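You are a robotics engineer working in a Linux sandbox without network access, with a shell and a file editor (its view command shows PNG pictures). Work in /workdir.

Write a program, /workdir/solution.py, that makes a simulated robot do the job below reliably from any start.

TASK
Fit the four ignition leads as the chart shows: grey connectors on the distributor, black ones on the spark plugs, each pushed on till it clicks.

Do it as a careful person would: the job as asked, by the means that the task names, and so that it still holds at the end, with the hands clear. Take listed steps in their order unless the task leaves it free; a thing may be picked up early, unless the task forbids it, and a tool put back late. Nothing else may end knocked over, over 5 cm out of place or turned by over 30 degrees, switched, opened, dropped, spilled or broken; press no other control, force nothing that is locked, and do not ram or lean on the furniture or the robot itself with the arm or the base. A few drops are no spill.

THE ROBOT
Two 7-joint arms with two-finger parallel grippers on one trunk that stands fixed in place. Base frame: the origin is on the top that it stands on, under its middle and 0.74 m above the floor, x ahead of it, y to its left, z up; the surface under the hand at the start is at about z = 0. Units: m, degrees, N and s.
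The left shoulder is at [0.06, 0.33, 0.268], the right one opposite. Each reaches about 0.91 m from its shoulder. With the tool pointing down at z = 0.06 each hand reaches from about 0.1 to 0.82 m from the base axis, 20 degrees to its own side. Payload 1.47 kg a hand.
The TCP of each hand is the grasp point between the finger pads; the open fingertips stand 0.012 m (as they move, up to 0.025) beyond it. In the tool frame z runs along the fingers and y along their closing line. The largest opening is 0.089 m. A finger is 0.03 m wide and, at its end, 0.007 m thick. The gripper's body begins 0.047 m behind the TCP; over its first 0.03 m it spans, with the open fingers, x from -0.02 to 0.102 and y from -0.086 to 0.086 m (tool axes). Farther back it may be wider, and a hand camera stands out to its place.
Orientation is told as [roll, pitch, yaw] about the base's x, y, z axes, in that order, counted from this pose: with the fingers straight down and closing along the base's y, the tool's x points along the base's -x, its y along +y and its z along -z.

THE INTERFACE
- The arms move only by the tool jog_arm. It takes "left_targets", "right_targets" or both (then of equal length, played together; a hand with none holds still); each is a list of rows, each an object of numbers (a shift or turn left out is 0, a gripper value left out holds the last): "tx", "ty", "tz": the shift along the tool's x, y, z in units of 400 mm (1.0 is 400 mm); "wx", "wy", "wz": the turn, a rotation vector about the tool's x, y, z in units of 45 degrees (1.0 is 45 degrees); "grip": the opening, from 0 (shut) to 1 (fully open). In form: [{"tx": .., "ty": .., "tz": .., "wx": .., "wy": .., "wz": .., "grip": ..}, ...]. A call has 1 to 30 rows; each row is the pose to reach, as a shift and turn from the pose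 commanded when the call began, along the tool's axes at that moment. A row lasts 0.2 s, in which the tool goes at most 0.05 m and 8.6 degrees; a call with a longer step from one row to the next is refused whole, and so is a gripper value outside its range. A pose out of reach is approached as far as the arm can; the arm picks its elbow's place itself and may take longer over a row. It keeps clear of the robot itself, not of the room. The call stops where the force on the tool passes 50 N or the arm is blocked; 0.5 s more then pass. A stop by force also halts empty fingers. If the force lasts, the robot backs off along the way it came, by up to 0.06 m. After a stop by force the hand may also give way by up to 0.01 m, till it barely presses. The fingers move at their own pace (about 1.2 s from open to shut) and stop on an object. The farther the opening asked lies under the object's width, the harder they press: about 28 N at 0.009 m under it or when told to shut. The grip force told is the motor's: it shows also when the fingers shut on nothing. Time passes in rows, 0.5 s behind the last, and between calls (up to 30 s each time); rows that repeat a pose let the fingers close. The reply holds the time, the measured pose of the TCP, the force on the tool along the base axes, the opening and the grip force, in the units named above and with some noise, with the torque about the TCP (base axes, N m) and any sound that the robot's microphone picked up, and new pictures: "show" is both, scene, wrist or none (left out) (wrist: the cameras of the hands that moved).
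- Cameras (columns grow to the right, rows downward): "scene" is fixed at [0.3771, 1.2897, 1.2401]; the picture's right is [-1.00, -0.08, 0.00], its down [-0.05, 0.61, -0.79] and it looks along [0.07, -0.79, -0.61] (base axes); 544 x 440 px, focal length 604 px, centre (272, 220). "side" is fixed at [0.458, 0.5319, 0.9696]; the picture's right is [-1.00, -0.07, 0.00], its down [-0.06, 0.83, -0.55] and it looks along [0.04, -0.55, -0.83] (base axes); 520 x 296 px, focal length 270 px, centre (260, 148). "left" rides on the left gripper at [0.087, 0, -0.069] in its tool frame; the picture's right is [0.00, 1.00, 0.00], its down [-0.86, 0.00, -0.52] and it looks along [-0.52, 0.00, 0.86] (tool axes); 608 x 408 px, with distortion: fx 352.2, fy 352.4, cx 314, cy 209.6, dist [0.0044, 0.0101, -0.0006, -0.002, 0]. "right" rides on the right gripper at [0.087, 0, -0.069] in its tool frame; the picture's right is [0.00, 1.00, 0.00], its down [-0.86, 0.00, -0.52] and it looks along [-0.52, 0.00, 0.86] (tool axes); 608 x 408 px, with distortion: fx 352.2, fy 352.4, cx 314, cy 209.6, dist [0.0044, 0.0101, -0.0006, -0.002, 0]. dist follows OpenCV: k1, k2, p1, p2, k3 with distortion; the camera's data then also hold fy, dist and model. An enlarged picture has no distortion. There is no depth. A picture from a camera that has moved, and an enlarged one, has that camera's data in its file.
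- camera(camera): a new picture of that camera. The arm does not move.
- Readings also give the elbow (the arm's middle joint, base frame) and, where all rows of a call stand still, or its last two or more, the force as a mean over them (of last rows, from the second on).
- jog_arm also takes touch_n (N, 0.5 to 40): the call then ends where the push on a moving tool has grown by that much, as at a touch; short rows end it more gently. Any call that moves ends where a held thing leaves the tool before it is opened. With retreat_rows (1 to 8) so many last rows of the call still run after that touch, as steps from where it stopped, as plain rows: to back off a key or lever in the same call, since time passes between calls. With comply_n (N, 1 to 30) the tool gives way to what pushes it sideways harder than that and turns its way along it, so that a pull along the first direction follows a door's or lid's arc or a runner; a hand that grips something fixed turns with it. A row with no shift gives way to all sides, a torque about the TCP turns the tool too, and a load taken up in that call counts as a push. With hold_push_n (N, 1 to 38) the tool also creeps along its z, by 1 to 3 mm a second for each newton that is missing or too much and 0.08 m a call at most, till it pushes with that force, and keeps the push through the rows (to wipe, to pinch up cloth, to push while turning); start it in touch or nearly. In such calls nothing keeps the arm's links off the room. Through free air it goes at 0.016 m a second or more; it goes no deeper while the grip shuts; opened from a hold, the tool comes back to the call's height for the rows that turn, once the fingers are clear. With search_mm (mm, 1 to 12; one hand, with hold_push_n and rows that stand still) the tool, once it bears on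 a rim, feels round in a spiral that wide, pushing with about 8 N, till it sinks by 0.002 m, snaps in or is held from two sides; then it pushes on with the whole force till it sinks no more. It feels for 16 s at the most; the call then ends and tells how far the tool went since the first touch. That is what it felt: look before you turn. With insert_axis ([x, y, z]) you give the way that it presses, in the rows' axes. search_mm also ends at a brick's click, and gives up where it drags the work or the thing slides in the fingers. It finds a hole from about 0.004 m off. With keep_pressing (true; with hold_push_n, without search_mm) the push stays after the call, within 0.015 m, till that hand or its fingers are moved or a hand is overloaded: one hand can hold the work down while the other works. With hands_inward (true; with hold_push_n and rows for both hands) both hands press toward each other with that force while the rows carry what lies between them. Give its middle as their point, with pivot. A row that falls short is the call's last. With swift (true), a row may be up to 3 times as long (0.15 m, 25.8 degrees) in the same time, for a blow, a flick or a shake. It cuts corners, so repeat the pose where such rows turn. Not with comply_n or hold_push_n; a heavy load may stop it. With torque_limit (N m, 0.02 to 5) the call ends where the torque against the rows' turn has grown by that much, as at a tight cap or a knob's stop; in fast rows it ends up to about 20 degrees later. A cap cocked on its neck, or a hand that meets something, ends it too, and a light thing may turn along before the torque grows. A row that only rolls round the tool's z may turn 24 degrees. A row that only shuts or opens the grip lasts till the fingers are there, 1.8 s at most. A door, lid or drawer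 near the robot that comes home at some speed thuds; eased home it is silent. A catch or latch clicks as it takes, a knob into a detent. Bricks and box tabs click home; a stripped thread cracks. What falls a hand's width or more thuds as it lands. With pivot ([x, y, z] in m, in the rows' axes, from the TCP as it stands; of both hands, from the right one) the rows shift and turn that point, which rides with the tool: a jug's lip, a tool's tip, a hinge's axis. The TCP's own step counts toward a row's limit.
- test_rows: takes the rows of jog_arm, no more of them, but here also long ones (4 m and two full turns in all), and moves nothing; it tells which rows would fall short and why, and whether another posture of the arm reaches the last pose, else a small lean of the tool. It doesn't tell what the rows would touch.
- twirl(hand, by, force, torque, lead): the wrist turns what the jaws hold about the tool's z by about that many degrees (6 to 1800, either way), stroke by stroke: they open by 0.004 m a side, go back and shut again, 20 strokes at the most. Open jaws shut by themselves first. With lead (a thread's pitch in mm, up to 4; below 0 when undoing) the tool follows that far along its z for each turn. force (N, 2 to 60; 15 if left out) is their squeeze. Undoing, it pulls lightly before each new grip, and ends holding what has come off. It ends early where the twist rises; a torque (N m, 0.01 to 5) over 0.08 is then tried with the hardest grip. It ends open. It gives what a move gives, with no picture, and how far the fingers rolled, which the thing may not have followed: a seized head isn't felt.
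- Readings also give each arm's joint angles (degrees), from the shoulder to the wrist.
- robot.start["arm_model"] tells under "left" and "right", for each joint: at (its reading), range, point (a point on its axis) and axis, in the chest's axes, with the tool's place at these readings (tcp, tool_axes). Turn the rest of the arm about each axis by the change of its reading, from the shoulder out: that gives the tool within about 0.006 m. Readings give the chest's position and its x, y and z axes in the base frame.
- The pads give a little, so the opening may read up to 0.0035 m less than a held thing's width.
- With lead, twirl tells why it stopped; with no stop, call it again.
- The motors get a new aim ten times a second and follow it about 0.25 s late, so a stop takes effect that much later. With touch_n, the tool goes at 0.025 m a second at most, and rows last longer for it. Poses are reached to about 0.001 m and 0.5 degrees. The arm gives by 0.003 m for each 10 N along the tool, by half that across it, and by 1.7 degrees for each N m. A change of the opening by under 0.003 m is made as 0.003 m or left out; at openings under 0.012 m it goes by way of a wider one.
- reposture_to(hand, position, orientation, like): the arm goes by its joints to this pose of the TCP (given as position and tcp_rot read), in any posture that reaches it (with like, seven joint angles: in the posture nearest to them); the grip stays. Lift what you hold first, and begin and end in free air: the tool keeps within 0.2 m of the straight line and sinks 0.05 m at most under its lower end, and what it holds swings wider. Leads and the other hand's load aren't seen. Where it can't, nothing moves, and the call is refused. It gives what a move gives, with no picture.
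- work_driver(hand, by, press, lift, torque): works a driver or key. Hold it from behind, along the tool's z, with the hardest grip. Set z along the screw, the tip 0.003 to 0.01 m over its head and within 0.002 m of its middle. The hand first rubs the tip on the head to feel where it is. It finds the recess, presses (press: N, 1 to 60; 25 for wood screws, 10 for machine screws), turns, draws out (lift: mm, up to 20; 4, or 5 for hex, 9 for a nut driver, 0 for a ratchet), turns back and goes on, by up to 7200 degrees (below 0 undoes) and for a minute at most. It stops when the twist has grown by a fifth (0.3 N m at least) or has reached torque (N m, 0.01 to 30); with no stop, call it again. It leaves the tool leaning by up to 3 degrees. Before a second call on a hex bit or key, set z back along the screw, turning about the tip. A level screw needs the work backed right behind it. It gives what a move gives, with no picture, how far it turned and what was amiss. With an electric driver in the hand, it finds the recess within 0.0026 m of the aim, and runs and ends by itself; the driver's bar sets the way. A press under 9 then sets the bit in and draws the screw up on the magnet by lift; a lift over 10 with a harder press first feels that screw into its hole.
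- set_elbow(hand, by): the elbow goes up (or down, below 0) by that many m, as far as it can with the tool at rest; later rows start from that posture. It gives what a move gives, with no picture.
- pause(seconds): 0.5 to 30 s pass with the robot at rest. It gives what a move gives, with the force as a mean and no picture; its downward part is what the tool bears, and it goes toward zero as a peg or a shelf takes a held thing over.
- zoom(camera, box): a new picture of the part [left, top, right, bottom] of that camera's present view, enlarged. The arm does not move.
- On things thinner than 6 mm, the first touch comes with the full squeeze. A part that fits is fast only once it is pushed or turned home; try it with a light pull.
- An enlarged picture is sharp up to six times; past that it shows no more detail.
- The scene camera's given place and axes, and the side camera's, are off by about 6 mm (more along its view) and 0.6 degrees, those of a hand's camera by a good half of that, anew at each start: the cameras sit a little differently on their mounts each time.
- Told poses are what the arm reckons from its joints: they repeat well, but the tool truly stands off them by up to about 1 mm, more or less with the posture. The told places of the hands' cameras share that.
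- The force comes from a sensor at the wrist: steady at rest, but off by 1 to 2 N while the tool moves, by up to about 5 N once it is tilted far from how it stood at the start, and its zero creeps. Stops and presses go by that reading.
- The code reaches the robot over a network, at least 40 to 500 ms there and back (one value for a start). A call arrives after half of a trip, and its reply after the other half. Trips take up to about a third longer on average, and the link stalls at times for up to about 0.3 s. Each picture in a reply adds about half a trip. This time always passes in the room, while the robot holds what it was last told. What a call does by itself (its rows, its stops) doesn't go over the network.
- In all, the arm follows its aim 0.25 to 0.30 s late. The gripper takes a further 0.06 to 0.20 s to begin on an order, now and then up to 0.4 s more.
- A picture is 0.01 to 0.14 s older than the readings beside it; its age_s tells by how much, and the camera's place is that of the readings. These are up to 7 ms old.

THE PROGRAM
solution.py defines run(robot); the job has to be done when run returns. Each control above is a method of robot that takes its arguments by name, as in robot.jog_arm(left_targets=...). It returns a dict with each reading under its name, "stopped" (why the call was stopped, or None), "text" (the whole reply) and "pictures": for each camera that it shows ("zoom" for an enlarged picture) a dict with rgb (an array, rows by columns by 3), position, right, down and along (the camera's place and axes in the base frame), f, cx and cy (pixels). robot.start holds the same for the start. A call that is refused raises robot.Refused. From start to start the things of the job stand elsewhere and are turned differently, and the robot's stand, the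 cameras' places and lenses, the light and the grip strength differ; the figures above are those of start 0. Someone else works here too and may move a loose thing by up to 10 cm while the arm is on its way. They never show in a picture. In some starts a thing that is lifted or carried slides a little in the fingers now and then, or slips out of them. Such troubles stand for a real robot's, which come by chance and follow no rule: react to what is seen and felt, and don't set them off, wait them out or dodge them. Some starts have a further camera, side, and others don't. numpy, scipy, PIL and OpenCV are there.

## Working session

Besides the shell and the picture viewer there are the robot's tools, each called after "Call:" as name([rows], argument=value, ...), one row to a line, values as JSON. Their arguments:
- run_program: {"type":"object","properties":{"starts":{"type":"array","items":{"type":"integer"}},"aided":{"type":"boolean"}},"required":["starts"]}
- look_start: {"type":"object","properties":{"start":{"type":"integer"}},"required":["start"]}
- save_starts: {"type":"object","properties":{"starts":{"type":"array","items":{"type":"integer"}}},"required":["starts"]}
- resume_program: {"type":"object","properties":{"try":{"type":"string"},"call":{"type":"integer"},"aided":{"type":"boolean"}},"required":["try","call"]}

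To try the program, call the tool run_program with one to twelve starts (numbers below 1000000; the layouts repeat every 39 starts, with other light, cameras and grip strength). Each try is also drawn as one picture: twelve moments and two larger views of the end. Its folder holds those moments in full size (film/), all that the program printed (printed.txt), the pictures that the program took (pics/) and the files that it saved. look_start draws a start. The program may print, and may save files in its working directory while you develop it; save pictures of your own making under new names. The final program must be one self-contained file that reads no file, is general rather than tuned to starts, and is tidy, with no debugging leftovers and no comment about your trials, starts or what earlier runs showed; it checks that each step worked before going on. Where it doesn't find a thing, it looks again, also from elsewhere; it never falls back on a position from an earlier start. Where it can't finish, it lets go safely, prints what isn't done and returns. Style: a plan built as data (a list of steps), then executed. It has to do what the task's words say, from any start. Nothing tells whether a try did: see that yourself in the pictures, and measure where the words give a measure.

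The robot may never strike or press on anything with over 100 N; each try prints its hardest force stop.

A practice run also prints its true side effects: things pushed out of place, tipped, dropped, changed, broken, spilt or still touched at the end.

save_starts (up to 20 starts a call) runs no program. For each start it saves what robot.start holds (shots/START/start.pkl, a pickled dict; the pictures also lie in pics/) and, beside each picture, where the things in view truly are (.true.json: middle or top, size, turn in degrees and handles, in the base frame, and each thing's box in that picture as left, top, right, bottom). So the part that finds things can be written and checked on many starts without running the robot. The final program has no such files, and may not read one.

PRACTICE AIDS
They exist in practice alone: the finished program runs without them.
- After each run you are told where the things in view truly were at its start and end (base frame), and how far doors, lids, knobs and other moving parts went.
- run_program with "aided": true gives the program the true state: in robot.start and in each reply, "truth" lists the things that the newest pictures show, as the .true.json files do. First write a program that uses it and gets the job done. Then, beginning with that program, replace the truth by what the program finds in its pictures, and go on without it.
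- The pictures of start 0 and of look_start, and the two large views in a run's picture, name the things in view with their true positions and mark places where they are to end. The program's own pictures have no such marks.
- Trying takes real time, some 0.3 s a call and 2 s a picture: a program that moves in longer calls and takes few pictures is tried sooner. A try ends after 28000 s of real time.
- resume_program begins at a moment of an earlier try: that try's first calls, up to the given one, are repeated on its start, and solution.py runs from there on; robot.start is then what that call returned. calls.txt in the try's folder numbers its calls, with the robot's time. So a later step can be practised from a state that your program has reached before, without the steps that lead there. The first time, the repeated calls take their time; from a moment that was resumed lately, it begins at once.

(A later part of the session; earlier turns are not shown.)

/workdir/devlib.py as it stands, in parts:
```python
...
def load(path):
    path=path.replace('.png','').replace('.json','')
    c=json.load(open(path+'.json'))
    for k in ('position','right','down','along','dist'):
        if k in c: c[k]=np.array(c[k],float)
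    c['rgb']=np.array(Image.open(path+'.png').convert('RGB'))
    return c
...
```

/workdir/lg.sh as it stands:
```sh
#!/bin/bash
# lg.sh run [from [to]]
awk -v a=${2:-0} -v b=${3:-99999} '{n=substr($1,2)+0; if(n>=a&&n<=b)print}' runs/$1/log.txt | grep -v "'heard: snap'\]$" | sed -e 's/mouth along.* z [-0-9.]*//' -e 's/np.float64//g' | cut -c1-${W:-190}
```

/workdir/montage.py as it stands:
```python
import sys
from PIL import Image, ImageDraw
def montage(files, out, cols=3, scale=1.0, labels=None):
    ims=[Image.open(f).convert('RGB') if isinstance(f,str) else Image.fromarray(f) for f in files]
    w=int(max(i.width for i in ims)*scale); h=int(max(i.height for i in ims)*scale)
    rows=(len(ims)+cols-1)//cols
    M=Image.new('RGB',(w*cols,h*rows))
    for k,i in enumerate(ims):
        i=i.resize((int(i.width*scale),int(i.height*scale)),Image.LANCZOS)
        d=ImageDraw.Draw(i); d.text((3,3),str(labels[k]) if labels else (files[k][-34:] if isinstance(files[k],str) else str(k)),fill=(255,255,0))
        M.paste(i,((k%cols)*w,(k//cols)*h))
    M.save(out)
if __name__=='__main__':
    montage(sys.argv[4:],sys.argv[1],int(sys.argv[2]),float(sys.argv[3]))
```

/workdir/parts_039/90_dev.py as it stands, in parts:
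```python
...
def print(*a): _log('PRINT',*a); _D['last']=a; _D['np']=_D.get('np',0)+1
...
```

View /workdir/v/ends.png

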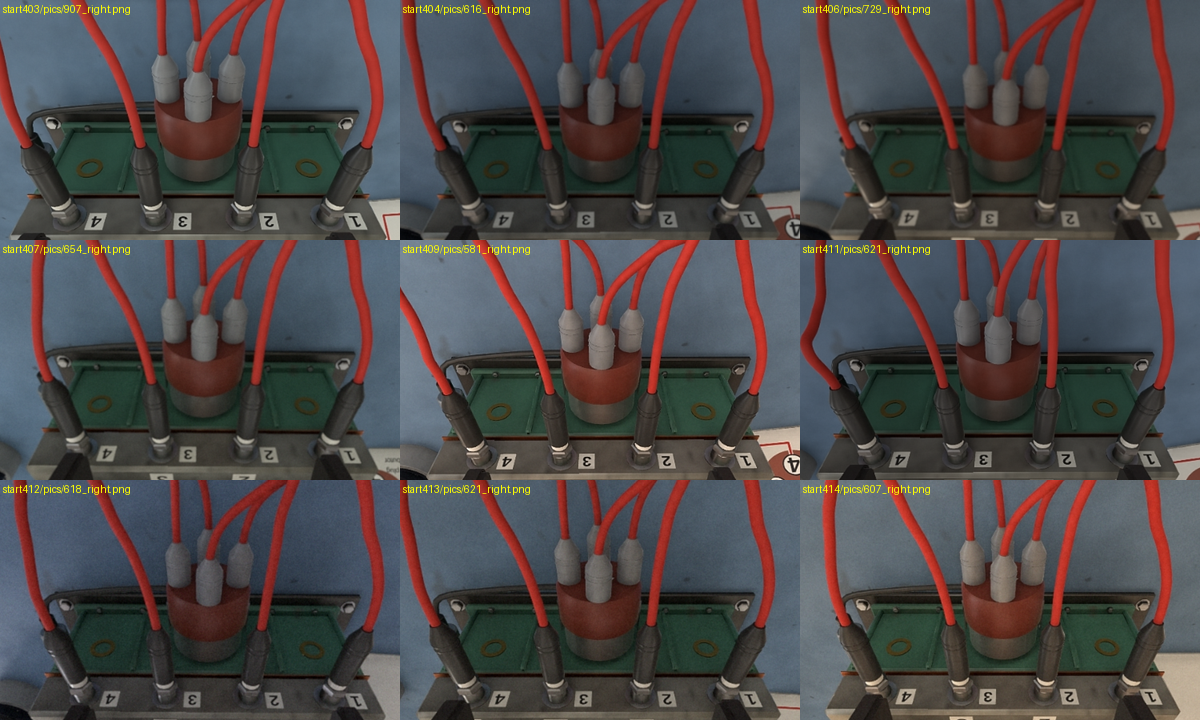

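```bash
cd /workdir && python - <<'EOF'
import glob,json,numpy as np
from montage import montage
out=[]
for d,lo,hi in (('038_start343',640,790),('041_start402',560,705),('042_start403',405,760)):
    fs=sorted(glob.glob(f'runs/{d}/pics/*.json'),key=lambda f:int(f.split('/')[-1].split('_')[0]))
    s=''
    for f in fs:
        n,c=f.split('/')[-1][:-5].split('_')[:2]
        if lo<=int(n)<=hi:
            J=json.load(open(f)); s+=f" {c[0].upper()}{n}:{J['position'][2]:.2f}"
    print(d,s)
montage([f'runs/038_start343/pics/644_right.png','runs/038_start343/pics/699_right.png','runs/041_start402/pics/567_right.png','runs/041_start402/pics/623_right.png','runs/042_start403/pics/410_right.png','runs/042_start403/pics/581_right.png'],'v/m.png',3,0.62)
EOF
```

```text
038_start343  R644:0.15 R663:0.36 R665:0.39 R668:0.39 R672:0.36 R674:0.39 R676:0.39 R680:0.36 R682:0.39 R684:0.39 R688:0.36 R690:0.40 R692:0.39 R699:0.15 L717:0.43 L719:0.43 L721:0.43 L724:0.43 L726:0.43 L728:0.43 L732:0.30 R746:0.46 R748:0.46 R750:0.46 R753:0.37 L777:0.43 L779:0.43 L781:0.43 L784:0.28 R789:0.40 L790:0.37
041_start402  R560:0.39 R567:0.15 R586:0.35 R588:0.39 R591:0.39 R595:0.35 R597:0.39 R599:0.39 R603:0.36 R605:0.39 R607:0.39 R611:0.36 R613:0.39 R615:0.39 R623:0.14 L636:0.43 L638:0.43 L640:0.43 L644:0.43 L646:0.43 L648:0.43 L651:0.30 R664:0.46 R666:0.46 R668:0.46 R671:0.39 R684:0.46 R686:0.46 R688:0.46 R691:0.38 L696:0.37 R697:0.40 R700:0.15
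042_start403  R410:0.15 L428:0.43 L430:0.43 L432:0.43 L436:0.43 L438:0.43 L440:0.43 L443:0.29 R457:0.46 R459:0.46 R461:0.46 R464:0.39 R475:0.46 R477:0.46 R479:0.46 R483:0.40 L488:0.37 L508:0.43 L510:0.43 L512:0.43 L515:0.28 R528:0.46 R531:0.46 R533:0.46 R536:0.37 R558:0.35 R560:0.39 R562:0.39 R566:0.36 R568:0.39 R570:0.39 R581:0.15 L599:0.43 L601:0.43 L603:0.43 L607:0.43 L609:0.43 L611:0.43 L614:0.29 R627:0.46 R629:0.46 R631:0.46 R634:0.38 L640:0.37 R641:0.40 R644:0.13 L664:0.29 L668:0.22 R701:0.31 R728:0.36 R730:0.39 R732:0.39 R736:0.35 R738:0.39 R740:0.39 R744:0.36 R746:0.39 R748:0.39 R755:0.15
```

View /workdir/v/m.png

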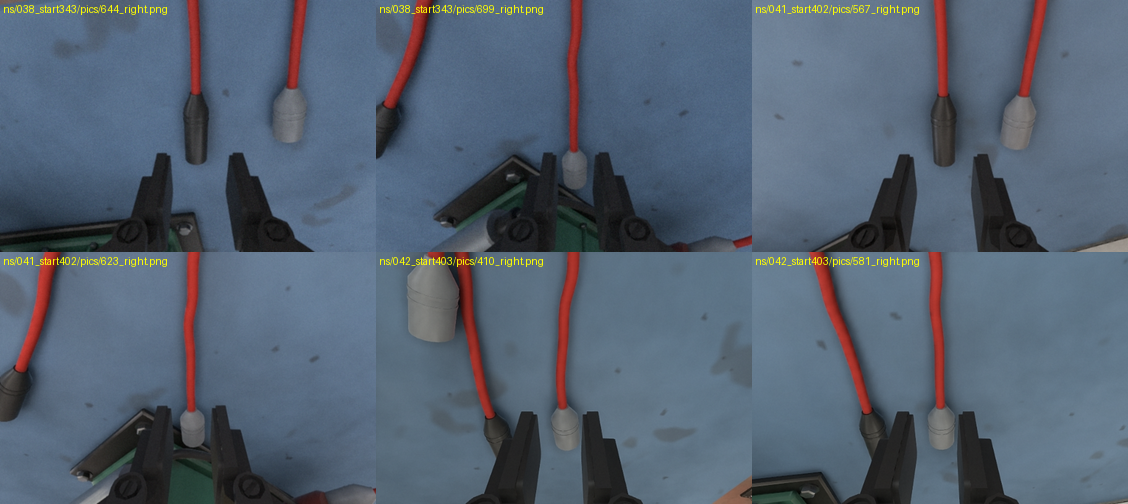

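```bash
cd /workdir && python montage.py v/m.png 3 0.66 runs/042_start403/pics/{461_right,464_right,475_right,483_right,488_left,515_left,528_right,536_right,634_right}.png; sed -n '410,422p;428,442p;484,500p' runs/042_start403/calls.txt | tr '\n' ';'; W=170 ./lg.sh 034_start171 385 450;  W=170 ./lg.sh 032_start168 370 412
```

```text
410 786.3 s camera;411 788.3 s jog_arm;412 788.4 s camera;413 789.2 s test_rows;414 791.4 s jog_arm;415 791.5 s camera;416 793.3 s jog_arm;417 795.0 s jog_arm;418 798.0 s jog_arm;419 799.6 s pause;420 802.7 s reposture_to;421 804.6 s jog_arm;422 805.8 s jog_arm;428 815.0 s camera;429 816.9 s jog_arm;430 817.1 s camera;431 817.8 s test_rows;432 820.0 s jog_arm;433 820.1 s camera;434 821.9 s jog_arm;435 823.6 s jog_arm;436 827.9 s jog_arm;437 831.1 s jog_arm;438 831.4 s camera;439 833.3 s jog_arm;440 835.8 s jog_arm;441 839.5 s reposture_to;442 840.5 s jog_arm;484 918.1 s camera;485 919.9 s jog_arm;486 921.3 s jog_arm;487 923.4 s jog_arm;488 925.0 s pause;489 925.9 s jog_arm;490 929.2 s reposture_to;491 931.0 s jog_arm;492 933.1 s jog_arm;493 934.0 s reposture_to;494 948.0 s jog_arm;495 949.4 s jog_arm;496 951.9 s jog_arm;497 954.0 s jog_arm;498 958.4 s reposture_to;499 960.3 s jog_arm;500 962.9 s reposture_to;[393 833s] hanging black connector 0.98 at [-0.018  0.289  0.207] err 2.0mm 35.5deg  off [-39.839 -41.972 -13.204] axis [0.411 0.003 0.912]
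[400 852s] hanging black connector 1.06 at [0.039 0.29  0.22 ] err 1.3mm 35.8deg  off [-0.699 -0.553 -0.396] axis [0.412 0.01  0.911]
[403 862s] confirm black connector 1.09 at [0.039 0.29  0.22 ] err 1.3mm 35.8deg 
[405 866s] closed left hold [-2.71   0.     9.554] pitch 1.9 w 0.0152
[407 875s] inhand False right hold [-0.132 -0.    18.992] pitch -0.1 w 0.0056 cable 0.80 at [-0.01  0.12  0.32]
[409 880s] let go right
[413 887s] presented left [19.5, -65.8, 1.9, 129.8, -1.5, 98.4, 10.1]
[420 899s] hanging grey connector 0.76 at [0.044 0.278 0.256] err 1.0mm 19.0deg  off [11.315 -5.711  6.134] axis [0.436 0.013 0.9  ]
[423 903s] confirm grey connector 0.81 at [0.044 0.278 0.256] err 0.9mm 19.0deg 
[425 907s] closed right hold [-3.374  0.    18.691] pitch 20.0 w 0.0184
[426 912s] PRINT grey connector on tower 1: the grey connector slipped out of the right hand
[428 915s] inhand True left hold [-2.195  0.    10.145] pitch 2.2 w 0.0152 black connector 0.59 at [0.03  0.28  0.299] err 0.9mm 0.4deg 
[428 915s] inhand False right hold [ 0.  0. 15.] pitch -0.0 w 0.0099 cable 0.00 at [-0.011  0.12   0.32 ]
[430 920s] let go right
[434 929s] presented left [19.7, -65.7, 1.8, 129.7, -1.7, 98.5, 10.3]
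[441 940s] hanging grey connector 0.76 at [0.044 0.277 0.255] err 0.6mm 19.2deg  off [11.687 -5.996  5.42 ] axis [0.448 0.015 0.894]
[444 944s] confirm grey connector 0.83 at [0.044 0.277 0.255] err 0.3mm 18.9deg 
[446 948s] closed right hold [-3.598  0.    18.346] pitch 20.1 w 0.0184
[449 956s] inhand True left hold [-2.052 -0.    10.308] pitch 1.9 w 0.0152 black connector 0.62 at [0.03 0.28 0.3 ] err 1.3mm 0.2deg 
[450 956s] inhand True right hold [-3.609 -0.    18.335] pitch 21.3 w 0.0184 grey connector 0.76 at [-0.01  0.12  0.32] err 0.6mm 7.8deg 
[370 717s] confirm black connector 1.09 at [0.038 0.29  0.215] err 2.2mm 35.2deg 
[372 721s] closed left hold [-2.626 -0.     9.034] pitch 1.9 w 0.0152
[374 730s] inhand False right hold [ 0.909 -0.    21.317] pitch 0.1 w 0.0061 cable 0.80 at [-0.01  0.12  0.32]
[376 735s] let go right
[379 742s] REFUSED reposture_to it found no way there; nothing moved
[380 744s] presented left [147.9, 74.0, -161.2, 125.1, 29.7, 109.1, -19.7]
[387 754s] hanging grey connector 0.73 at [0.041 0.276 0.262] err 6.3mm 21.5deg  off [10.381 -9.359 12.286] axis [ 0.439 -0.026  0.898]
[390 759s] confirm grey connector 0.78 at [0.043 0.274 0.261] err 4.4mm 21.1deg 
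[392 763s] closed right hold [-3.115  0.    18.883] pitch 19.8 w 0.0186
[393 765s]     jog_arm stopped in row 7 (right hand): the held thing left the tool; the commanded pose is now the measured one []
[394 767s] PRINT grey connector on tower 2: the grey connector slipped out of the right hand
[398 775s] REFUSED reposture_to it found no way there; nothing moved
[399 776s] presented left [147.2, 74.3, -161.2, 125.0, 29.9, 109.4, -20.0]
[406 787s] hanging grey connector 0.76 at [0.041 0.277 0.262] err 5.7mm 20.7deg  off [10.347 -8.392 12.187] axis [ 0.449 -0.006  0.893]
[409 792s] confirm grey connector 0.78 at [0.043 0.275 0.261] err 4.2mm 20.0deg 
[411 796s] closed right hold [-3.562  0.    18.714] pitch 19.9 w 0.0186
```

View /workdir/v/m.png

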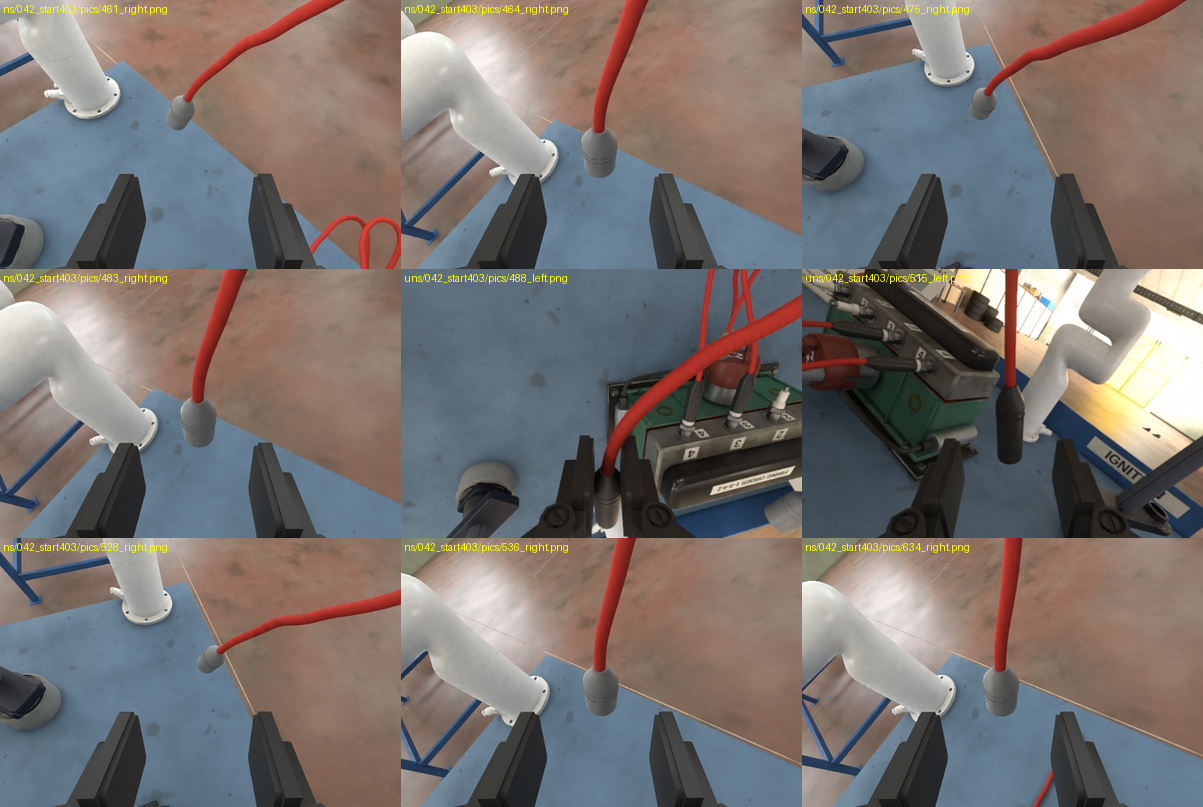

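```bash
cd /workdir && cmp solution.py solution_039.py && echo same && wc -l solution.py && ls runs | tail -30
```

```text
same
1335 solution.py
038_start322
038_start338
038_start343
038_start344
038_start348
039_start314
039_start316
039_start327
039_start330
039_start332
039_start350
040_start238
041_start391
041_start393
041_start395
041_start396
041_start397
041_start398
041_start399
041_start401
041_start402
042_start403
042_start404
042_start406
042_start407
042_start409
042_start411
042_start412
042_start413
042_start414
```

```bash
cd /workdir && sed -n 1,260p solution.py
```

```text
"""Fits four ignition leads: grey connectors on the distributor's towers, black ones on the spark plugs.

The hand cameras find the engine and the leads. One hand lifts a lead, the other takes its free end in the
air; the right hand then pushes the grey connector on till it clicks, and the left hand the black one.
"""
import re
from collections import defaultdict, namedtuple
from contextlib import suppress
from itertools import combinations

import cv2
import numpy as np
from scipy.optimize import least_squares
from scipy.spatial.transform import Rotation

UP = np.array([0.0, 0.0, 1.0])
FULL_OPENING = 0.089
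LEFT_BASE, RIGHT_SHOULDER = np.array([0.06, 0.33, 0.0]), np.array([0.06, -0.33, 0.268])
CAMERA_PLACE, CAMERA_SIGHT = np.array([0.087, 0, -0.069]), np.array([-0.517, 0, 0.856])  # in the tool's axes


class Trouble(Exception):
    """A step did not work; the message says what was seen or felt."""


# ---------------------------------------------------------------- geometry

def unit(v):
    return v / np.linalg.norm(v, axis=-1, keepdims=True)


def level(heading):
    """The horizontal unit vector with this heading in degrees."""
    return np.array([np.cos(np.radians(heading)), np.sin(np.radians(heading)), 0.0])


def heading_of(v):
    return np.degrees(np.arctan2(v[1], v[0]))


def pitched(heading, pitch):
    """The unit vector with this heading that rises by `pitch` degrees."""
    return level(heading) * np.cos(np.radians(pitch)) + UP * np.sin(np.radians(pitch))


def turn(axis, degrees):
    return Rotation.from_rotvec(unit(np.asarray(axis, float)) * degrees, degrees=True).as_matrix()


def turn_between(a, b):
    """The rotation vector, in degrees, that takes the axes a to the axes b."""
    return Rotation.from_matrix(b @ a.T).as_rotvec(degrees=True)


def tool_axes(axis, roll=0.0, tilt=0.0, side=UP):
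    """Tool axes for jaws that close across `axis`, with the hand on the given side of it.

    `roll` swings the hand round the axis and `tilt` leans it towards where the axis points.
    """
    z = -unit(side - axis * (side @ axis))
    return turn(axis, roll) @ np.column_stack([axis, np.cross(z, axis), z]) @ turn([0, 1, 0], -tilt)


def part_way(start, end, part):
    spin = Rotation.from_rotvec(turn_between(start[1], end[1]) * part, degrees=True).as_matrix()
    return start[0] + (end[0] - start[0]) * part, spin @ start[1]


def look_pose(target, distance, heading, elevation, roll=0.0):
    """The tool pose whose camera looks down at the target from this heading and elevation."""
    axes = tool_axes(level(heading), roll, 59 - elevation)
    return target - axes @ (CAMERA_PLACE + distance * CAMERA_SIGHT), axes


# ---------------------------------------------------------------- the robot

class Rig:
    """Moves the two hands by absolute poses and keeps the newest readings."""

    def __init__(self, robot):
        self.robot = robot
        self.reply, self.clicks = robot.start, 0
        self.aim = {hand: self.pose(hand) for hand in ("left", "right")}

    def keep(self, reply):
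        self.reply = reply
        self.clicks += "snap" in reply["text"]

    def pose(self, hand):
        angles = Rotation.from_euler("xyz", self.reply[hand + "_tcp_rot"], degrees=True)
        return np.array(self.reply[hand + "_position"]), angles.as_matrix() @ np.diag([-1.0, 1.0, -1.0])

    def force(self, hand):
        return np.array(self.reply[hand + "_wrist_force"])

    def width(self, hand):
        return self.reply[hand + "_gripper_width"]

    def rows(self, hand, poses):
        origin, axes = self.aim[hand]
        rows = []
        for place, towards in poses:
            values = np.r_[axes.T @ (place - origin) / 0.4, axes.T @ turn_between(axes, towards) / 45]
            rows.append(dict(zip(("tx", "ty", "tz", "wx", "wy", "wz"), map(float, values))))
        return rows

    def reaches(self, hand, *route, via=()):
        """Whether the hand can reach each pose of the route; it need not quite reach those that it goes by."""
        text = self.robot.test_rows(**{hand + "_targets": self.rows(hand, [*via, *route])})["text"]
        short = re.search(r"fall short: row (?:\d+, )*(\d+)", text)
        return not short or int(short[1]) <= len(via)

    def move(self, routes, step=0.035, swing=7.0, settle=0, **options):
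        """Takes each hand along its list of poses, leg by leg together. False if it was stopped or fell short."""
        paths = {hand: [self.aim[hand]] for hand in routes}
        for leg in zip(*routes.values()):
            ways = [(paths[hand][-1], end) for hand, end in zip(routes, leg)]
            length = max(np.linalg.norm(end[0] - start[0]) for start, end in ways)
            angle = max(np.linalg.norm(turn_between(start[1], end[1])) for start, end in ways)
            count = int(max(length / step, angle / swing)) + 1
            for hand, way in zip(routes, ways):
                paths[hand] += [part_way(*way, row / count) for row in range(1, count + 1)]
        paths = {hand: path[1:] + path[-1:] * settle for hand, path in paths.items()}
        for first in range(0, len(next(iter(paths.values()))), 24):
            parts = {hand: path[first:first + 24] for hand, path in paths.items()}
            targets = {hand + "_targets": self.rows(hand, part) for hand, part in parts.items()}
            self.keep(self.robot.jog_arm(**targets, **options))
            missed = [hand for hand, part in parts.items() if self.reply["stopped"]
                      or "short by" in self.reply["text"] and not self.is_at(hand, *part[-1])]
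            self.aim.update({hand: self.pose(hand) if hand in missed else part[-1] for hand, part in parts.items()})
            if missed:
                return False
        return True

    def is_at(self, hand, place, axes):
        here, towards = self.pose(hand)
        return np.linalg.norm(here - place) < 0.003 and np.linalg.norm(turn_between(towards, axes)) < 1.5

    def unwind(self, hand, place, axes):
        """Goes to a pose in free air by the joints, ending with the elbow up and the wrist mid-range."""
        arm = self.robot.start["arm_model"][hand]
        bearing = heading_of(place - arm["point"][0])
        twist = (heading_of(axes[:, 0]) - bearing + 180) % 360 - 180
        like = [bearing * np.sign(arm["axis"][0][2]), -10, 0, 105, 0, 85, twist * np.sign(arm["axis"][6][2])]
        angles = Rotation.from_matrix(axes @ np.diag([-1.0, 1.0, -1.0])).as_euler("xyz", degrees=True)
        self.keep(self.robot.reposture_to(hand=hand, position=place.tolist(), orientation=angles.tolist(),
                                          like=[float(angle) for angle in like]))
        self.aim[hand] = (place, axes) if self.is_at(hand, place, axes) else self.pose(hand)

    def go(self, hand, *route, **options):
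        return self.move({hand: route}, **options)

    def shift(self, hand, by, **options):
        place, axes = self.aim[hand]
        return self.go(hand, (place + by, axes), **options)

    def grip(self, hand, width):
        self.keep(self.robot.jog_arm(**{hand + "_targets": [{"grip": width / FULL_OPENING}]}))
        return self.width(hand)


# ---------------------------------------------------------------- pictures

class Picture:
    """A picture freed of distortion, with its camera's place and axes (right, down, along)."""

    def __init__(self, data, mount=np.zeros(6), bench=None):
        self.focal = np.array([data["f"], data.get("fy", data["f"])])
        self.centre = np.array([data["cx"], data["cy"]]) - 0.5
        self.rgb = data["rgb"]
        if "dist" in data:
            lens = np.array([[self.focal[0], 0, data["cx"]], [0, self.focal[1], data["cy"]], [0, 0, 1]])
            self.rgb = cv2.undistort(self.rgb, lens, np.array(data["dist"], float))
        self.told = np.array(data["position"]), np.column_stack([data["right"], data["down"], data["along"]])
        self.remount(mount)
        self.light = np.log(cv2.GaussianBlur(self.rgb.astype(np.float32), (0, 0), 0.8) + 4)
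        tones = self.light @ np.array([[1 / 3, 1, -1], [1 / 3, -1, 0], [1 / 3, 0, 1]], np.float32)
        self.bench = bench_tones(tones) if bench is None else bench
        self.tones = np.moveaxis(tones - self.bench, -1, 0).copy()

    def remount(self, mount):
        """Corrects the told camera by a shift (m) and a turn (rad) in its own axes."""
        place, axes = self.told
        self.place = place + axes @ mount[:3]
        self.axes = axes @ Rotation.from_rotvec(mount[3:]).as_matrix()

    def project(self, points):
        local = (points - self.place) @ self.axes
        return local[..., :2] / np.maximum(local[..., 2:], 1e-3) * self.focal + self.centre

    def rays(self, pixels):
        flat = (pixels - self.centre) / self.focal
        return unit(np.concatenate([flat, np.ones_like(flat[..., :1])], -1) @ self.axes.T)

    def shows(self, pixels, margin=2):
        return np.all((pixels > margin) & (pixels < np.array(self.rgb.shape[1::-1]) - 1 - margin), axis=-1)


def sample(image, pixels):
    """The image's values at these pixel places; zero outside it."""
    flat = pixels.reshape(-1, 2).astype(np.float32)
    grid = np.resize(flat, (len(flat) // 1024 + 1, 1024, 2))
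    values = cv2.remap(image, grid, None, cv2.INTER_LINEAR)
    return values.reshape(-1, *image.shape[2:])[:len(flat)].reshape(pixels.shape[:-1] + image.shape[2:])


def ramp(values, low, high):
    return np.clip((values - low) / (high - low), 0, 1)


def bench_tones(tones):
    """The bench's brightness, red less green and blue less red: it is the picture's large dull-blue area."""
    tones = tones[tones[..., 0] > 3.6]
    counts, warm, blue = np.histogram2d(tones[:, 1], tones[:, 2], (20, 28), ((-0.4, 0), (0.04, 0.6)))
    row, column = np.unravel_index(np.argmax(cv2.GaussianBlur(counts, (0, 0), 1)), counts.shape)
    near = tones[np.hypot(tones[:, 1] - warm[row] - 0.01, tones[:, 2] - blue[column] - 0.01) < 0.08]
    return np.median(near, 0) if len(near) else np.array([4.7, -0.18, 0.33], np.float32)


# ---------------------------------------------------------------- the engine
# Engine axes: n points out of the side with the plugs, u from plug 1 to plug 4, z up.
# The origin lies on the bench under the middle of the distributor's tower tips.

N, U, Z = np.eye(3)
# The tips of the towers and plugs by the chart's numbers; round the distributor they follow the firing order 1-3-4-2.
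TOWERS = {1: (0, 0, 0.103), 3: (0, 0.028, 0.075), 4: (0, 0, 0.047), 2: (0, -0.028, 0.075)}
PLUGS = {number: (-0.04, -0.2 + 0.08 * number, 0.15) for number in (1, 2, 3, 4)}


def oblong(first, second):
    """Points round a rectangle with these half sides, and the outward normal at each."""
    steps = np.linspace(-0.8, 0.8, 9)[:, None]
    sides = [(sign * a, b) for a, b in ((first, second), (second, first)) for sign in (1, -1)]
    return np.vstack([a + steps * b for a, b in sides]), np.repeat([unit(a) for a, _ in sides], len(steps), 0)


def ring(inner, outer):
    angles = np.radians(np.arange(0, 360, 15))[:, None]
    spokes = np.cos(angles) * U + np.sin(angles) * Z
    return np.vstack([spokes * outer, spokes * inner]), np.vstack([spokes, -spokes])


WHITE, BRASS = np.ones(3, np.float32) / 3, np.array([1.5, -1.5, 0], np.float32)
# Flat marks to measure by: middle, the way it faces, outline, and the colour by which it stands out.
MARKS = ([((-0.096, u - 0.025, 0.1537), N, oblong(0.0082 * U, 0.0093 * Z), WHITE) for _, u, _ in PLUGS.values()]
         + [((-0.114, u, 0.172), Z, oblong(0.011 * U, 0.011 * N), WHITE) for _, u, _ in PLUGS.values()]
         + [((-0.0957, u, 0.0845), N, ring(0.009, 0.014), BRASS) for u in (-0.12, 0.12)])


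class Frame:
    """The engine's place on the bench."""

    def __init__(self, x, y, z, heading):
        self.origin, self.heading, self.axes = np.array([x, y, z]), heading, turn(UP, heading)
        self.n, self.u = self.axes[:, 0], self.axes[:, 1]

    def __call__(self, *place):
        return self.origin + np.squeeze(place) @ self.axes.T

    def local(self, points):
```

Call:
run_program(starts=[415,417,418,419,420,423,424,425,427])

```text
start 415: the program ran to its end; ended at 1432 s after 668 calls; force stops 0; side effects: none; picture: runs/043_start415/film.png
truly, at the start (base frame, m): red ignition lead middle [0.804, -0.345, 0.005]; short grey connector middle [0.75, -0.435, 0.01], turned 133.0 degrees; long black connector middle [0.705, -0.401, 0.009], turned 134.0 degrees; red ignition lead middle [0.66, -0.17, 0.005]; short grey connector middle [0.571, -0.224, 0.01], turned 106.0 degrees; long black connector middle [0.546, -0.173, 0.009], turned 106.0 degrees; red ignition lead middle [0.182, 0.011, 0.005]; short grey connector middle [0.141, -0.085, 0.01], turned 141.0 degrees; long black connector middle [0.091, -0.058, 0.009], turned 141.0 degrees; red ignition lead middle [0.19, 0.304, 0.005]; short grey connector middle [0.203, 0.2, 0.01], turned 171.0 degrees; long black connector middle [0.146, 0.198, 0.009], turned 172.0 degrees
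truly, at the end (base frame, m): red ignition lead middle [0.565, -0.08, 0.121]; short grey connector middle [0.495, -0.111, 0.075], turned 133.0 degrees; long black connector middle [0.472, -0.15, 0.15], turned 136.0 degrees; red ignition lead middle [0.5, -0.002, 0.119]; short grey connector middle [0.455, -0.071, 0.075], turned 135.0 degrees; long black connector middle [0.416, -0.093, 0.15], turned 135.0 degrees; red ignition lead middle [0.576, -0.092, 0.135]; short grey connector middle [0.475, -0.091, 0.104], turned 132.0 degrees; long black connector middle [0.529, -0.207, 0.15], turned 135.0 degrees; red ignition lead middle [0.479, 0.014, 0.097]; short grey connector middle [0.475, -0.091, 0.048], turned 135.0 degrees; long black connector middle [0.359, -0.037, 0.15], turned 135.0 degrees; wiring chart middle [0.466, -0.663, 0.133], turned 127.0 degrees
All four leads are fitted.

start 417: the program ran to its end; ended at 1102 s after 576 calls; force stops 0; side effects: none; picture: runs/043_start417/film.png
truly, at the start (base frame, m): red ignition lead middle [0.77, -0.362, 0.005]; short grey connector middle [0.755, -0.466, 0.01], turned 156.0 degrees; long black connector middle [0.7, -0.453, 0.009], turned 156.0 degrees; red ignition lead middle [0.707, -0.242, 0.005]; short grey connector middle [0.618, -0.298, 0.01], turned 107.0 degrees; long black connector middle [0.593, -0.247, 0.009], turned 107.0 degrees; red ignition lead middle [0.178, -0.008, 0.005]; red ignition lead middle [0.245, 0.211, 0.005]; short grey connector middle [0.191, 0.121, 0.01], turned 133.0 degrees; long black connector middle [0.145, 0.155, 0.009], turned 133.0 degrees
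truly, at the end (base frame, m): red ignition lead middle [0.61, -0.126, 0.132]; short grey connector middle [0.51, -0.127, 0.103], turned 133.0 degrees; long black connector middle [0.564, -0.242, 0.151], turned 135.0 degrees; red ignition lead middle [0.604, -0.116, 0.118]; short grey connector middle [0.53, -0.146, 0.075], turned 134.0 degrees; long black connector middle [0.508, -0.185, 0.15], turned 135.0 degrees; red ignition lead middle [0.534, -0.038, 0.117]; short grey connector middle [0.491, -0.106, 0.076], turned 133.0 degrees; long black connector middle [0.451, -0.129, 0.15], turned 135.0 degrees; red ignition lead middle [0.514, -0.022, 0.098]; short grey connector middle [0.51, -0.126, 0.048], turned 136.0 degrees; long black connector middle [0.395, -0.072, 0.151], turned 136.0 degrees; wiring chart middle [0.56, -0.719, 0.133], turned 147.0 degrees
All four leads are fitted.

start 418: the program ran to its end; ended at 1150 s after 628 calls; force stops 0; side effects: none; picture: runs/043_start418/film.png
truly, at the start (base frame, m): red ignition lead middle [0.771, -0.376, 0.005]; short grey connector middle [0.736, -0.475, 0.01], turned 145.0 degrees; long black connector middle [0.685, -0.451, 0.009], turned 145.0 degrees; red ignition lead middle [0.736, -0.158, 0.005]; short grey connector middle [0.682, -0.247, 0.01], turned 133.0 degrees; long black connector middle [0.636, -0.213, 0.009], turned 133.0 degrees; red ignition lead middle [0.397, 0.129, 0.005]; short grey connector middle [0.314, 0.067, 0.01], turned 111.0 degrees; long black connector middle [0.284, 0.116, 0.009], turned 111.0 degrees; red ignition lead middle [0.216, 0.122, 0.005]; short grey connector middle [0.14, 0.047, 0.01], turned 112.0 degrees; long black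 connector middle [0.109, 0.095, 0.009], turned 112.0 degrees; wiring chart middle [0.599, -0.628, 0.133], turned 146.0 degrees
truly, at the end (base frame, m): red ignition lead middle [0.646, -0.092, 0.135]; short grey connector middle [0.546, -0.091, 0.103], turned 133.0 degrees; long black connector middle [0.6, -0.206, 0.151], turned 135.0 degrees; red ignition lead middle [0.635, -0.08, 0.122]; short grey connector middle [0.565, -0.111, 0.075], turned 133.0 degrees; long black connector middle [0.543, -0.15, 0.15], turned 136.0 degrees; red ignition lead middle [0.571, -0.002, 0.118]; short grey connector middle [0.526, -0.071, 0.076], turned 135.0 degrees; long black connector middle [0.487, -0.093, 0.149], turned 134.0 degrees; red ignition lead middle [0.545, 0.017, 0.099]; short grey connector middle [0.545, -0.091, 0.048], turned 135.0 degrees; long black connector middle [0.43, -0.037, 0.151], turned 136.0 degrees; wiring chart middle [0.599, -0.628, 0.133], turned 146.0 degrees
All four leads are fitted.

start 419: the program ran to its end; ended at 914 s after 562 calls; force stops 0; side effects: none; picture: runs/043_start419/film.png
truly, at the start (base frame, m): red ignition lead middle [0.797, -0.228, 0.005]; short grey connector middle [0.777, -0.331, 0.01], turned 153.0 degrees; long black connector middle [0.722, -0.315, 0.009], turned 153.0 degrees; red ignition lead middle [0.707, -0.178, 0.005]; short grey connector middle [0.682, -0.28, 0.01], turned 150.0 degrees; long black connector middle [0.629, -0.261, 0.009], turned 151.0 degrees; red ignition lead middle [0.326, 0.208, 0.005]; short grey connector middle [0.315, 0.104, 0.01], turned 158.0 degrees; long black connector middle [0.259, 0.115, 0.009], turned 159.0 degrees; red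 ignition lead middle [0.14, 0.171, 0.005]; short grey connector middle [0.097, 0.076, 0.01], turned 140.0 degrees; long black connector middle [0.048, 0.104, 0.009], turned 140.0 degrees; wiring chart middle [0.437, -0.622, 0.133], turned 150.0 degrees
truly, at the end (base frame, m): red ignition lead middle [0.61, -0.056, 0.131]; short grey connector middle [0.51, -0.056, 0.103], turned 133.0 degrees; long black connector middle [0.564, -0.171, 0.151], turned 135.0 degrees; red ignition lead middle [0.604, -0.046, 0.118]; short grey connector middle [0.53, -0.076, 0.075], turned 134.0 degrees; long black connector middle [0.508, -0.115, 0.15], turned 135.0 degrees; red ignition lead middle [0.514, 0.049, 0.097]; short grey connector middle [0.51, -0.056, 0.047], turned 136.0 degrees; long black connector middle [0.394, -0.002, 0.15], turned 135.0 degrees; red ignition lead middle [0.535, 0.033, 0.118]; short grey connector middle [0.49, -0.036, 0.075], turned 135.0 degrees; long black connector middle [0.451, -0.058, 0.15], turned 135.0 degrees
All four leads are fitted.

start 420: the program ran to its end; ended at 1380 s after 744 calls; force stops 0; side effects: none; picture: runs/043_start420/film.png
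truly, at the start (base frame, m): red ignition lead middle [0.778, -0.267, 0.005]; short grey connector middle [0.77, -0.371, 0.01], turned 160.0 degrees; long black connector middle [0.714, -0.361, 0.009], turned 160.0 degrees; red ignition lead middle [0.708, -0.209, 0.005]; short grey connector middle [0.68, -0.309, 0.01], turned 148.0 degrees; long black connector middle [0.627, -0.288, 0.009], turned 148.0 degrees; red ignition lead middle [0.241, 0.021, 0.005]; short grey connector middle [0.156, -0.045, 0.01], turned 106.0 degrees; long black connector middle [0.132, 0.006, 0.009], turned 106.0 degrees; red ignition lead middle [0.221, 0.237, 0.005]; short grey connector middle [0.144, 0.166, 0.01], turned 117.0 degrees; long black connector middle [0.11, 0.212, 0.009], turned 117.0 degrees; wiring chart middle [0.456, -0.548, 0.133], turned 128.0 degrees
truly, at the end (base frame, m): red ignition lead middle [0.601, -0.048, 0.122]; short grey connector middle [0.53, -0.076, 0.075], turned 133.0 degrees; long black connector middle [0.508, -0.115, 0.15], turned 136.0 degrees; red ignition lead middle [0.533, 0.035, 0.117]; short grey connector middle [0.49, -0.036, 0.075], turned 135.0 degrees; long black connector middle [0.451, -0.058, 0.15], turned 135.0 degrees; red ignition lead middle [0.613, -0.06, 0.134]; short grey connector middle [0.511, -0.056, 0.104], turned 131.0 degrees; long black connector middle [0.564, -0.171, 0.15], turned 135.0 degrees; red ignition lead middle [0.514, 0.049, 0.097]; short grey connector middle [0.51, -0.055, 0.048], turned 135.0 degrees; long black connector middle [0.394, -0.002, 0.15], turned 135.0 degrees; wiring chart middle [0.456, -0.548, 0.133], turned 128.0 degrees
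grey connector on tower 3: the grey connector has shifted in the fingers
grey connector on tower 3: the grey connector slipped out of the right hand
grey connector on tower 2: the grey connector slipped out of the right hand
All four leads are fitted.

start 423: the program ran to its end; ended at 950 s after 487 calls; force stops 0; side effects: none; picture: runs/043_start423/film.png
truly, at the start (base frame, m): red ignition lead middle [0.46, -0.683, 0.005]; short grey connector middle [0.359, -0.709, 0.01], turned 88.0 degrees; long black connector middle [0.35, -0.653, 0.009], turned 89.0 degrees; red ignition lead middle [0.293, -0.611, 0.005]; short grey connector middle [0.184, -0.607, 0.01], turned 57.0 degrees; long black connector middle [0.206, -0.555, 0.009], turned 57.0 degrees; red ignition lead middle [0.462, -0.042, 0.005]; short grey connector middle [0.358, -0.037, 0.01], turned 72.0 degrees; long black connector middle [0.366, 0.019, 0.009], turned 72.0 degrees; red ignition lead middle [0.232, 0.069, 0.005]; long black connector middle [0.127, 0.115, 0.009], turned 81.0 degrees; wiring chart middle [-0.055, -0.711, 0.133], turned 102.0 degrees
truly, at the end (base frame, m): red ignition lead middle [0.447, -0.348, 0.128]; short grey connector middle [0.371, -0.328, 0.075], turned 89.0 degrees; long black connector middle [0.328, -0.34, 0.15], turned 90.0 degrees; red ignition lead middle [0.445, -0.368, 0.137]; short grey connector middle [0.371, -0.301, 0.103], turned 88.0 degrees; long black connector middle [0.328, -0.42, 0.15], turned 90.0 degrees; red ignition lead middle [0.452, -0.255, 0.119]; long black connector middle [0.328, -0.26, 0.15], turned 90.0 degrees; red ignition lead middle [0.448, -0.229, 0.096]; short grey connector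 middle [0.371, -0.3, 0.048], turned 90.0 degrees; long black connector middle [0.328, -0.18, 0.15], turned 89.0 degrees
All four leads are fitted.

start 424: the program ran to its end; ended at 1247 s after 674 calls; force stops 0; side effects: none; picture: runs/043_start424/film.png
truly, at the start (base frame, m): red ignition lead middle [0.835, -0.338, 0.005]; short grey connector middle [0.794, -0.434, 0.01], turned 141.0 degrees; long black connector middle [0.744, -0.407, 0.009], turned 141.0 degrees; red ignition lead middle [0.694, -0.252, 0.005]; short grey connector middle [0.666, -0.352, 0.01], turned 149.0 degrees; long black connector middle [0.613, -0.332, 0.009], turned 149.0 degrees; red ignition lead middle [0.316, 0.212, 0.005]; short grey connector middle [0.314, 0.107, 0.01], turned 163.0 degrees; long black connector middle [0.258, 0.114, 0.009], turned 163.0 degrees; red ignition lead middle [0.194, 0.081, 0.005]; long black connector middle [0.106, 0.016, 0.009], turned 133.0 degrees; wiring chart middle [0.532, -0.635, 0.133], turned 155.0 degrees
truly, at the end (base frame, m): red ignition lead middle [0.61, -0.055, 0.132]; short grey connector middle [0.51, -0.056, 0.103], turned 133.0 degrees; long black connector middle [0.564, -0.171, 0.151], turned 135.0 degrees; red ignition lead middle [0.604, -0.045, 0.118]; short grey connector middle [0.53, -0.076, 0.075], turned 134.0 degrees; long black connector middle [0.508, -0.114, 0.15], turned 135.0 degrees; red ignition lead middle [0.514, 0.049, 0.097]; short grey connector middle [0.51, -0.055, 0.047], turned 136.0 degrees; long black connector middle [0.394, -0.002, 0.15], turned 135.0 degrees; red ignition lead middle [0.525, 0.039, 0.122]; short grey connector middle [0.49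, -0.036, 0.075], turned 135.0 degrees; long black connector middle [0.451, -0.058, 0.15], turned 135.0 degrees; wiring chart middle [0.532, -0.635, 0.133], turned 155.0 degrees
All four leads are fitted.

start 425: the program ran to its end; ended at 1118 s after 624 calls; force stops 0; side effects: none; picture: runs/043_start425/film.png
truly, at the start (base frame, m): red ignition lead middle [0.793, -0.417, 0.005]; short grey connector middle [0.751, -0.512, 0.01], turned 140.0 degrees; long black connector middle [0.701, -0.485, 0.009], turned 141.0 degrees; red ignition lead middle [0.758, -0.288, 0.005]; short grey connector middle [0.693, -0.369, 0.01], turned 125.0 degrees; long black connector middle [0.652, -0.329, 0.009], turned 126.0 degrees; red ignition lead middle [0.377, 0.175, 0.005]; short grey connector middle [0.324, 0.085, 0.01], turned 134.0 degrees; long black connector middle [0.278, 0.118, 0.009], turned 134.0 degrees; red ignition lead middle [0.174, 0.084, 0.005]; short grey connector middle [0.154, -0.018, 0.01], turned 154.0 degrees; long black connector middle [0.1, -0.002, 0.009], turned 154.0 degrees
truly, at the end (base frame, m): red ignition lead middle [0.646, -0.092, 0.135]; short grey connector middle [0.546, -0.091, 0.103], turned 133.0 degrees; long black connector middle [0.599, -0.206, 0.151], turned 135.0 degrees; red ignition lead middle [0.635, -0.08, 0.122]; short grey connector middle [0.565, -0.111, 0.075], turned 133.0 degrees; long black connector middle [0.543, -0.15, 0.15], turned 136.0 degrees; red ignition lead middle [0.549, 0.014, 0.097]; short grey connector middle [0.545, -0.091, 0.047], turned 136.0 degrees; long black connector middle [0.43, -0.037, 0.15], turned 135.0 degrees; red ignition lead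 middle [0.571, -0.002, 0.119]; short grey connector middle [0.526, -0.071, 0.075], turned 135.0 degrees; long black connector middle [0.486, -0.093, 0.15], turned 136.0 degrees; wiring chart middle [0.53, -0.619, 0.133], turned 132.0 degrees
All four leads are fitted.

start 427: the program ran to its end; ended at 1256 s after 674 calls; force stops 0; side effects: none; picture: runs/043_start427/film.png
truly, at the start (base frame, m): red ignition lead middle [0.741, -0.413, 0.005]; short grey connector middle [0.683, -0.5, 0.01], turned 131.0 degrees; long black connector middle [0.639, -0.464, 0.009], turned 131.0 degrees; red ignition lead middle [0.707, -0.193, 0.005]; short grey connector middle [0.67, -0.291, 0.01], turned 144.0 degrees; long black connector middle [0.619, -0.266, 0.009], turned 144.0 degrees; red ignition lead middle [0.264, 0.035, 0.005]; short grey connector middle [0.173, -0.016, 0.01], turned 104.0 degrees; long black connector middle [0.15, 0.036, 0.009], turned 104.0 degrees; red ignition lead middle [0.167, 0.162, 0.005]; short grey connector middle [0.093, 0.088, 0.01], turned 120.0 degrees; long black connector middle [0.057, 0.131, 0.009], turned 120.0 degrees; wiring chart middle [0.456, -0.635, 0.133], turned 128.0 degrees
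truly, at the end (base frame, m): red ignition lead middle [0.565, -0.081, 0.121]; short grey connector middle [0.495, -0.111, 0.075], turned 133.0 degrees; long black connector middle [0.472, -0.15, 0.15], turned 135.0 degrees; red ignition lead middle [0.5, -0.002, 0.119]; short grey connector middle [0.455, -0.071, 0.075], turned 135.0 degrees; long black connector middle [0.416, -0.093, 0.15], turned 135.0 degrees; red ignition lead middle [0.576, -0.093, 0.134]; short grey connector middle [0.475, -0.091, 0.103], turned 133.0 degrees; long black connector middle [0.529, -0.207, 0.15], turned 135.0 degrees; red ignition lead middle [0.479, 0.014, 0.098]; short grey connector middle [0.475, -0.091, 0.048], turned 136.0 degrees; long black connector middle [0.359, -0.037, 0.15], turned 135.0 degrees; wiring chart middle [0.456, -0.635, 0.133], turned 128.0 degrees
grey connector on tower 1: the grey connector slipped out of the right hand
All four leads are fitted.
```

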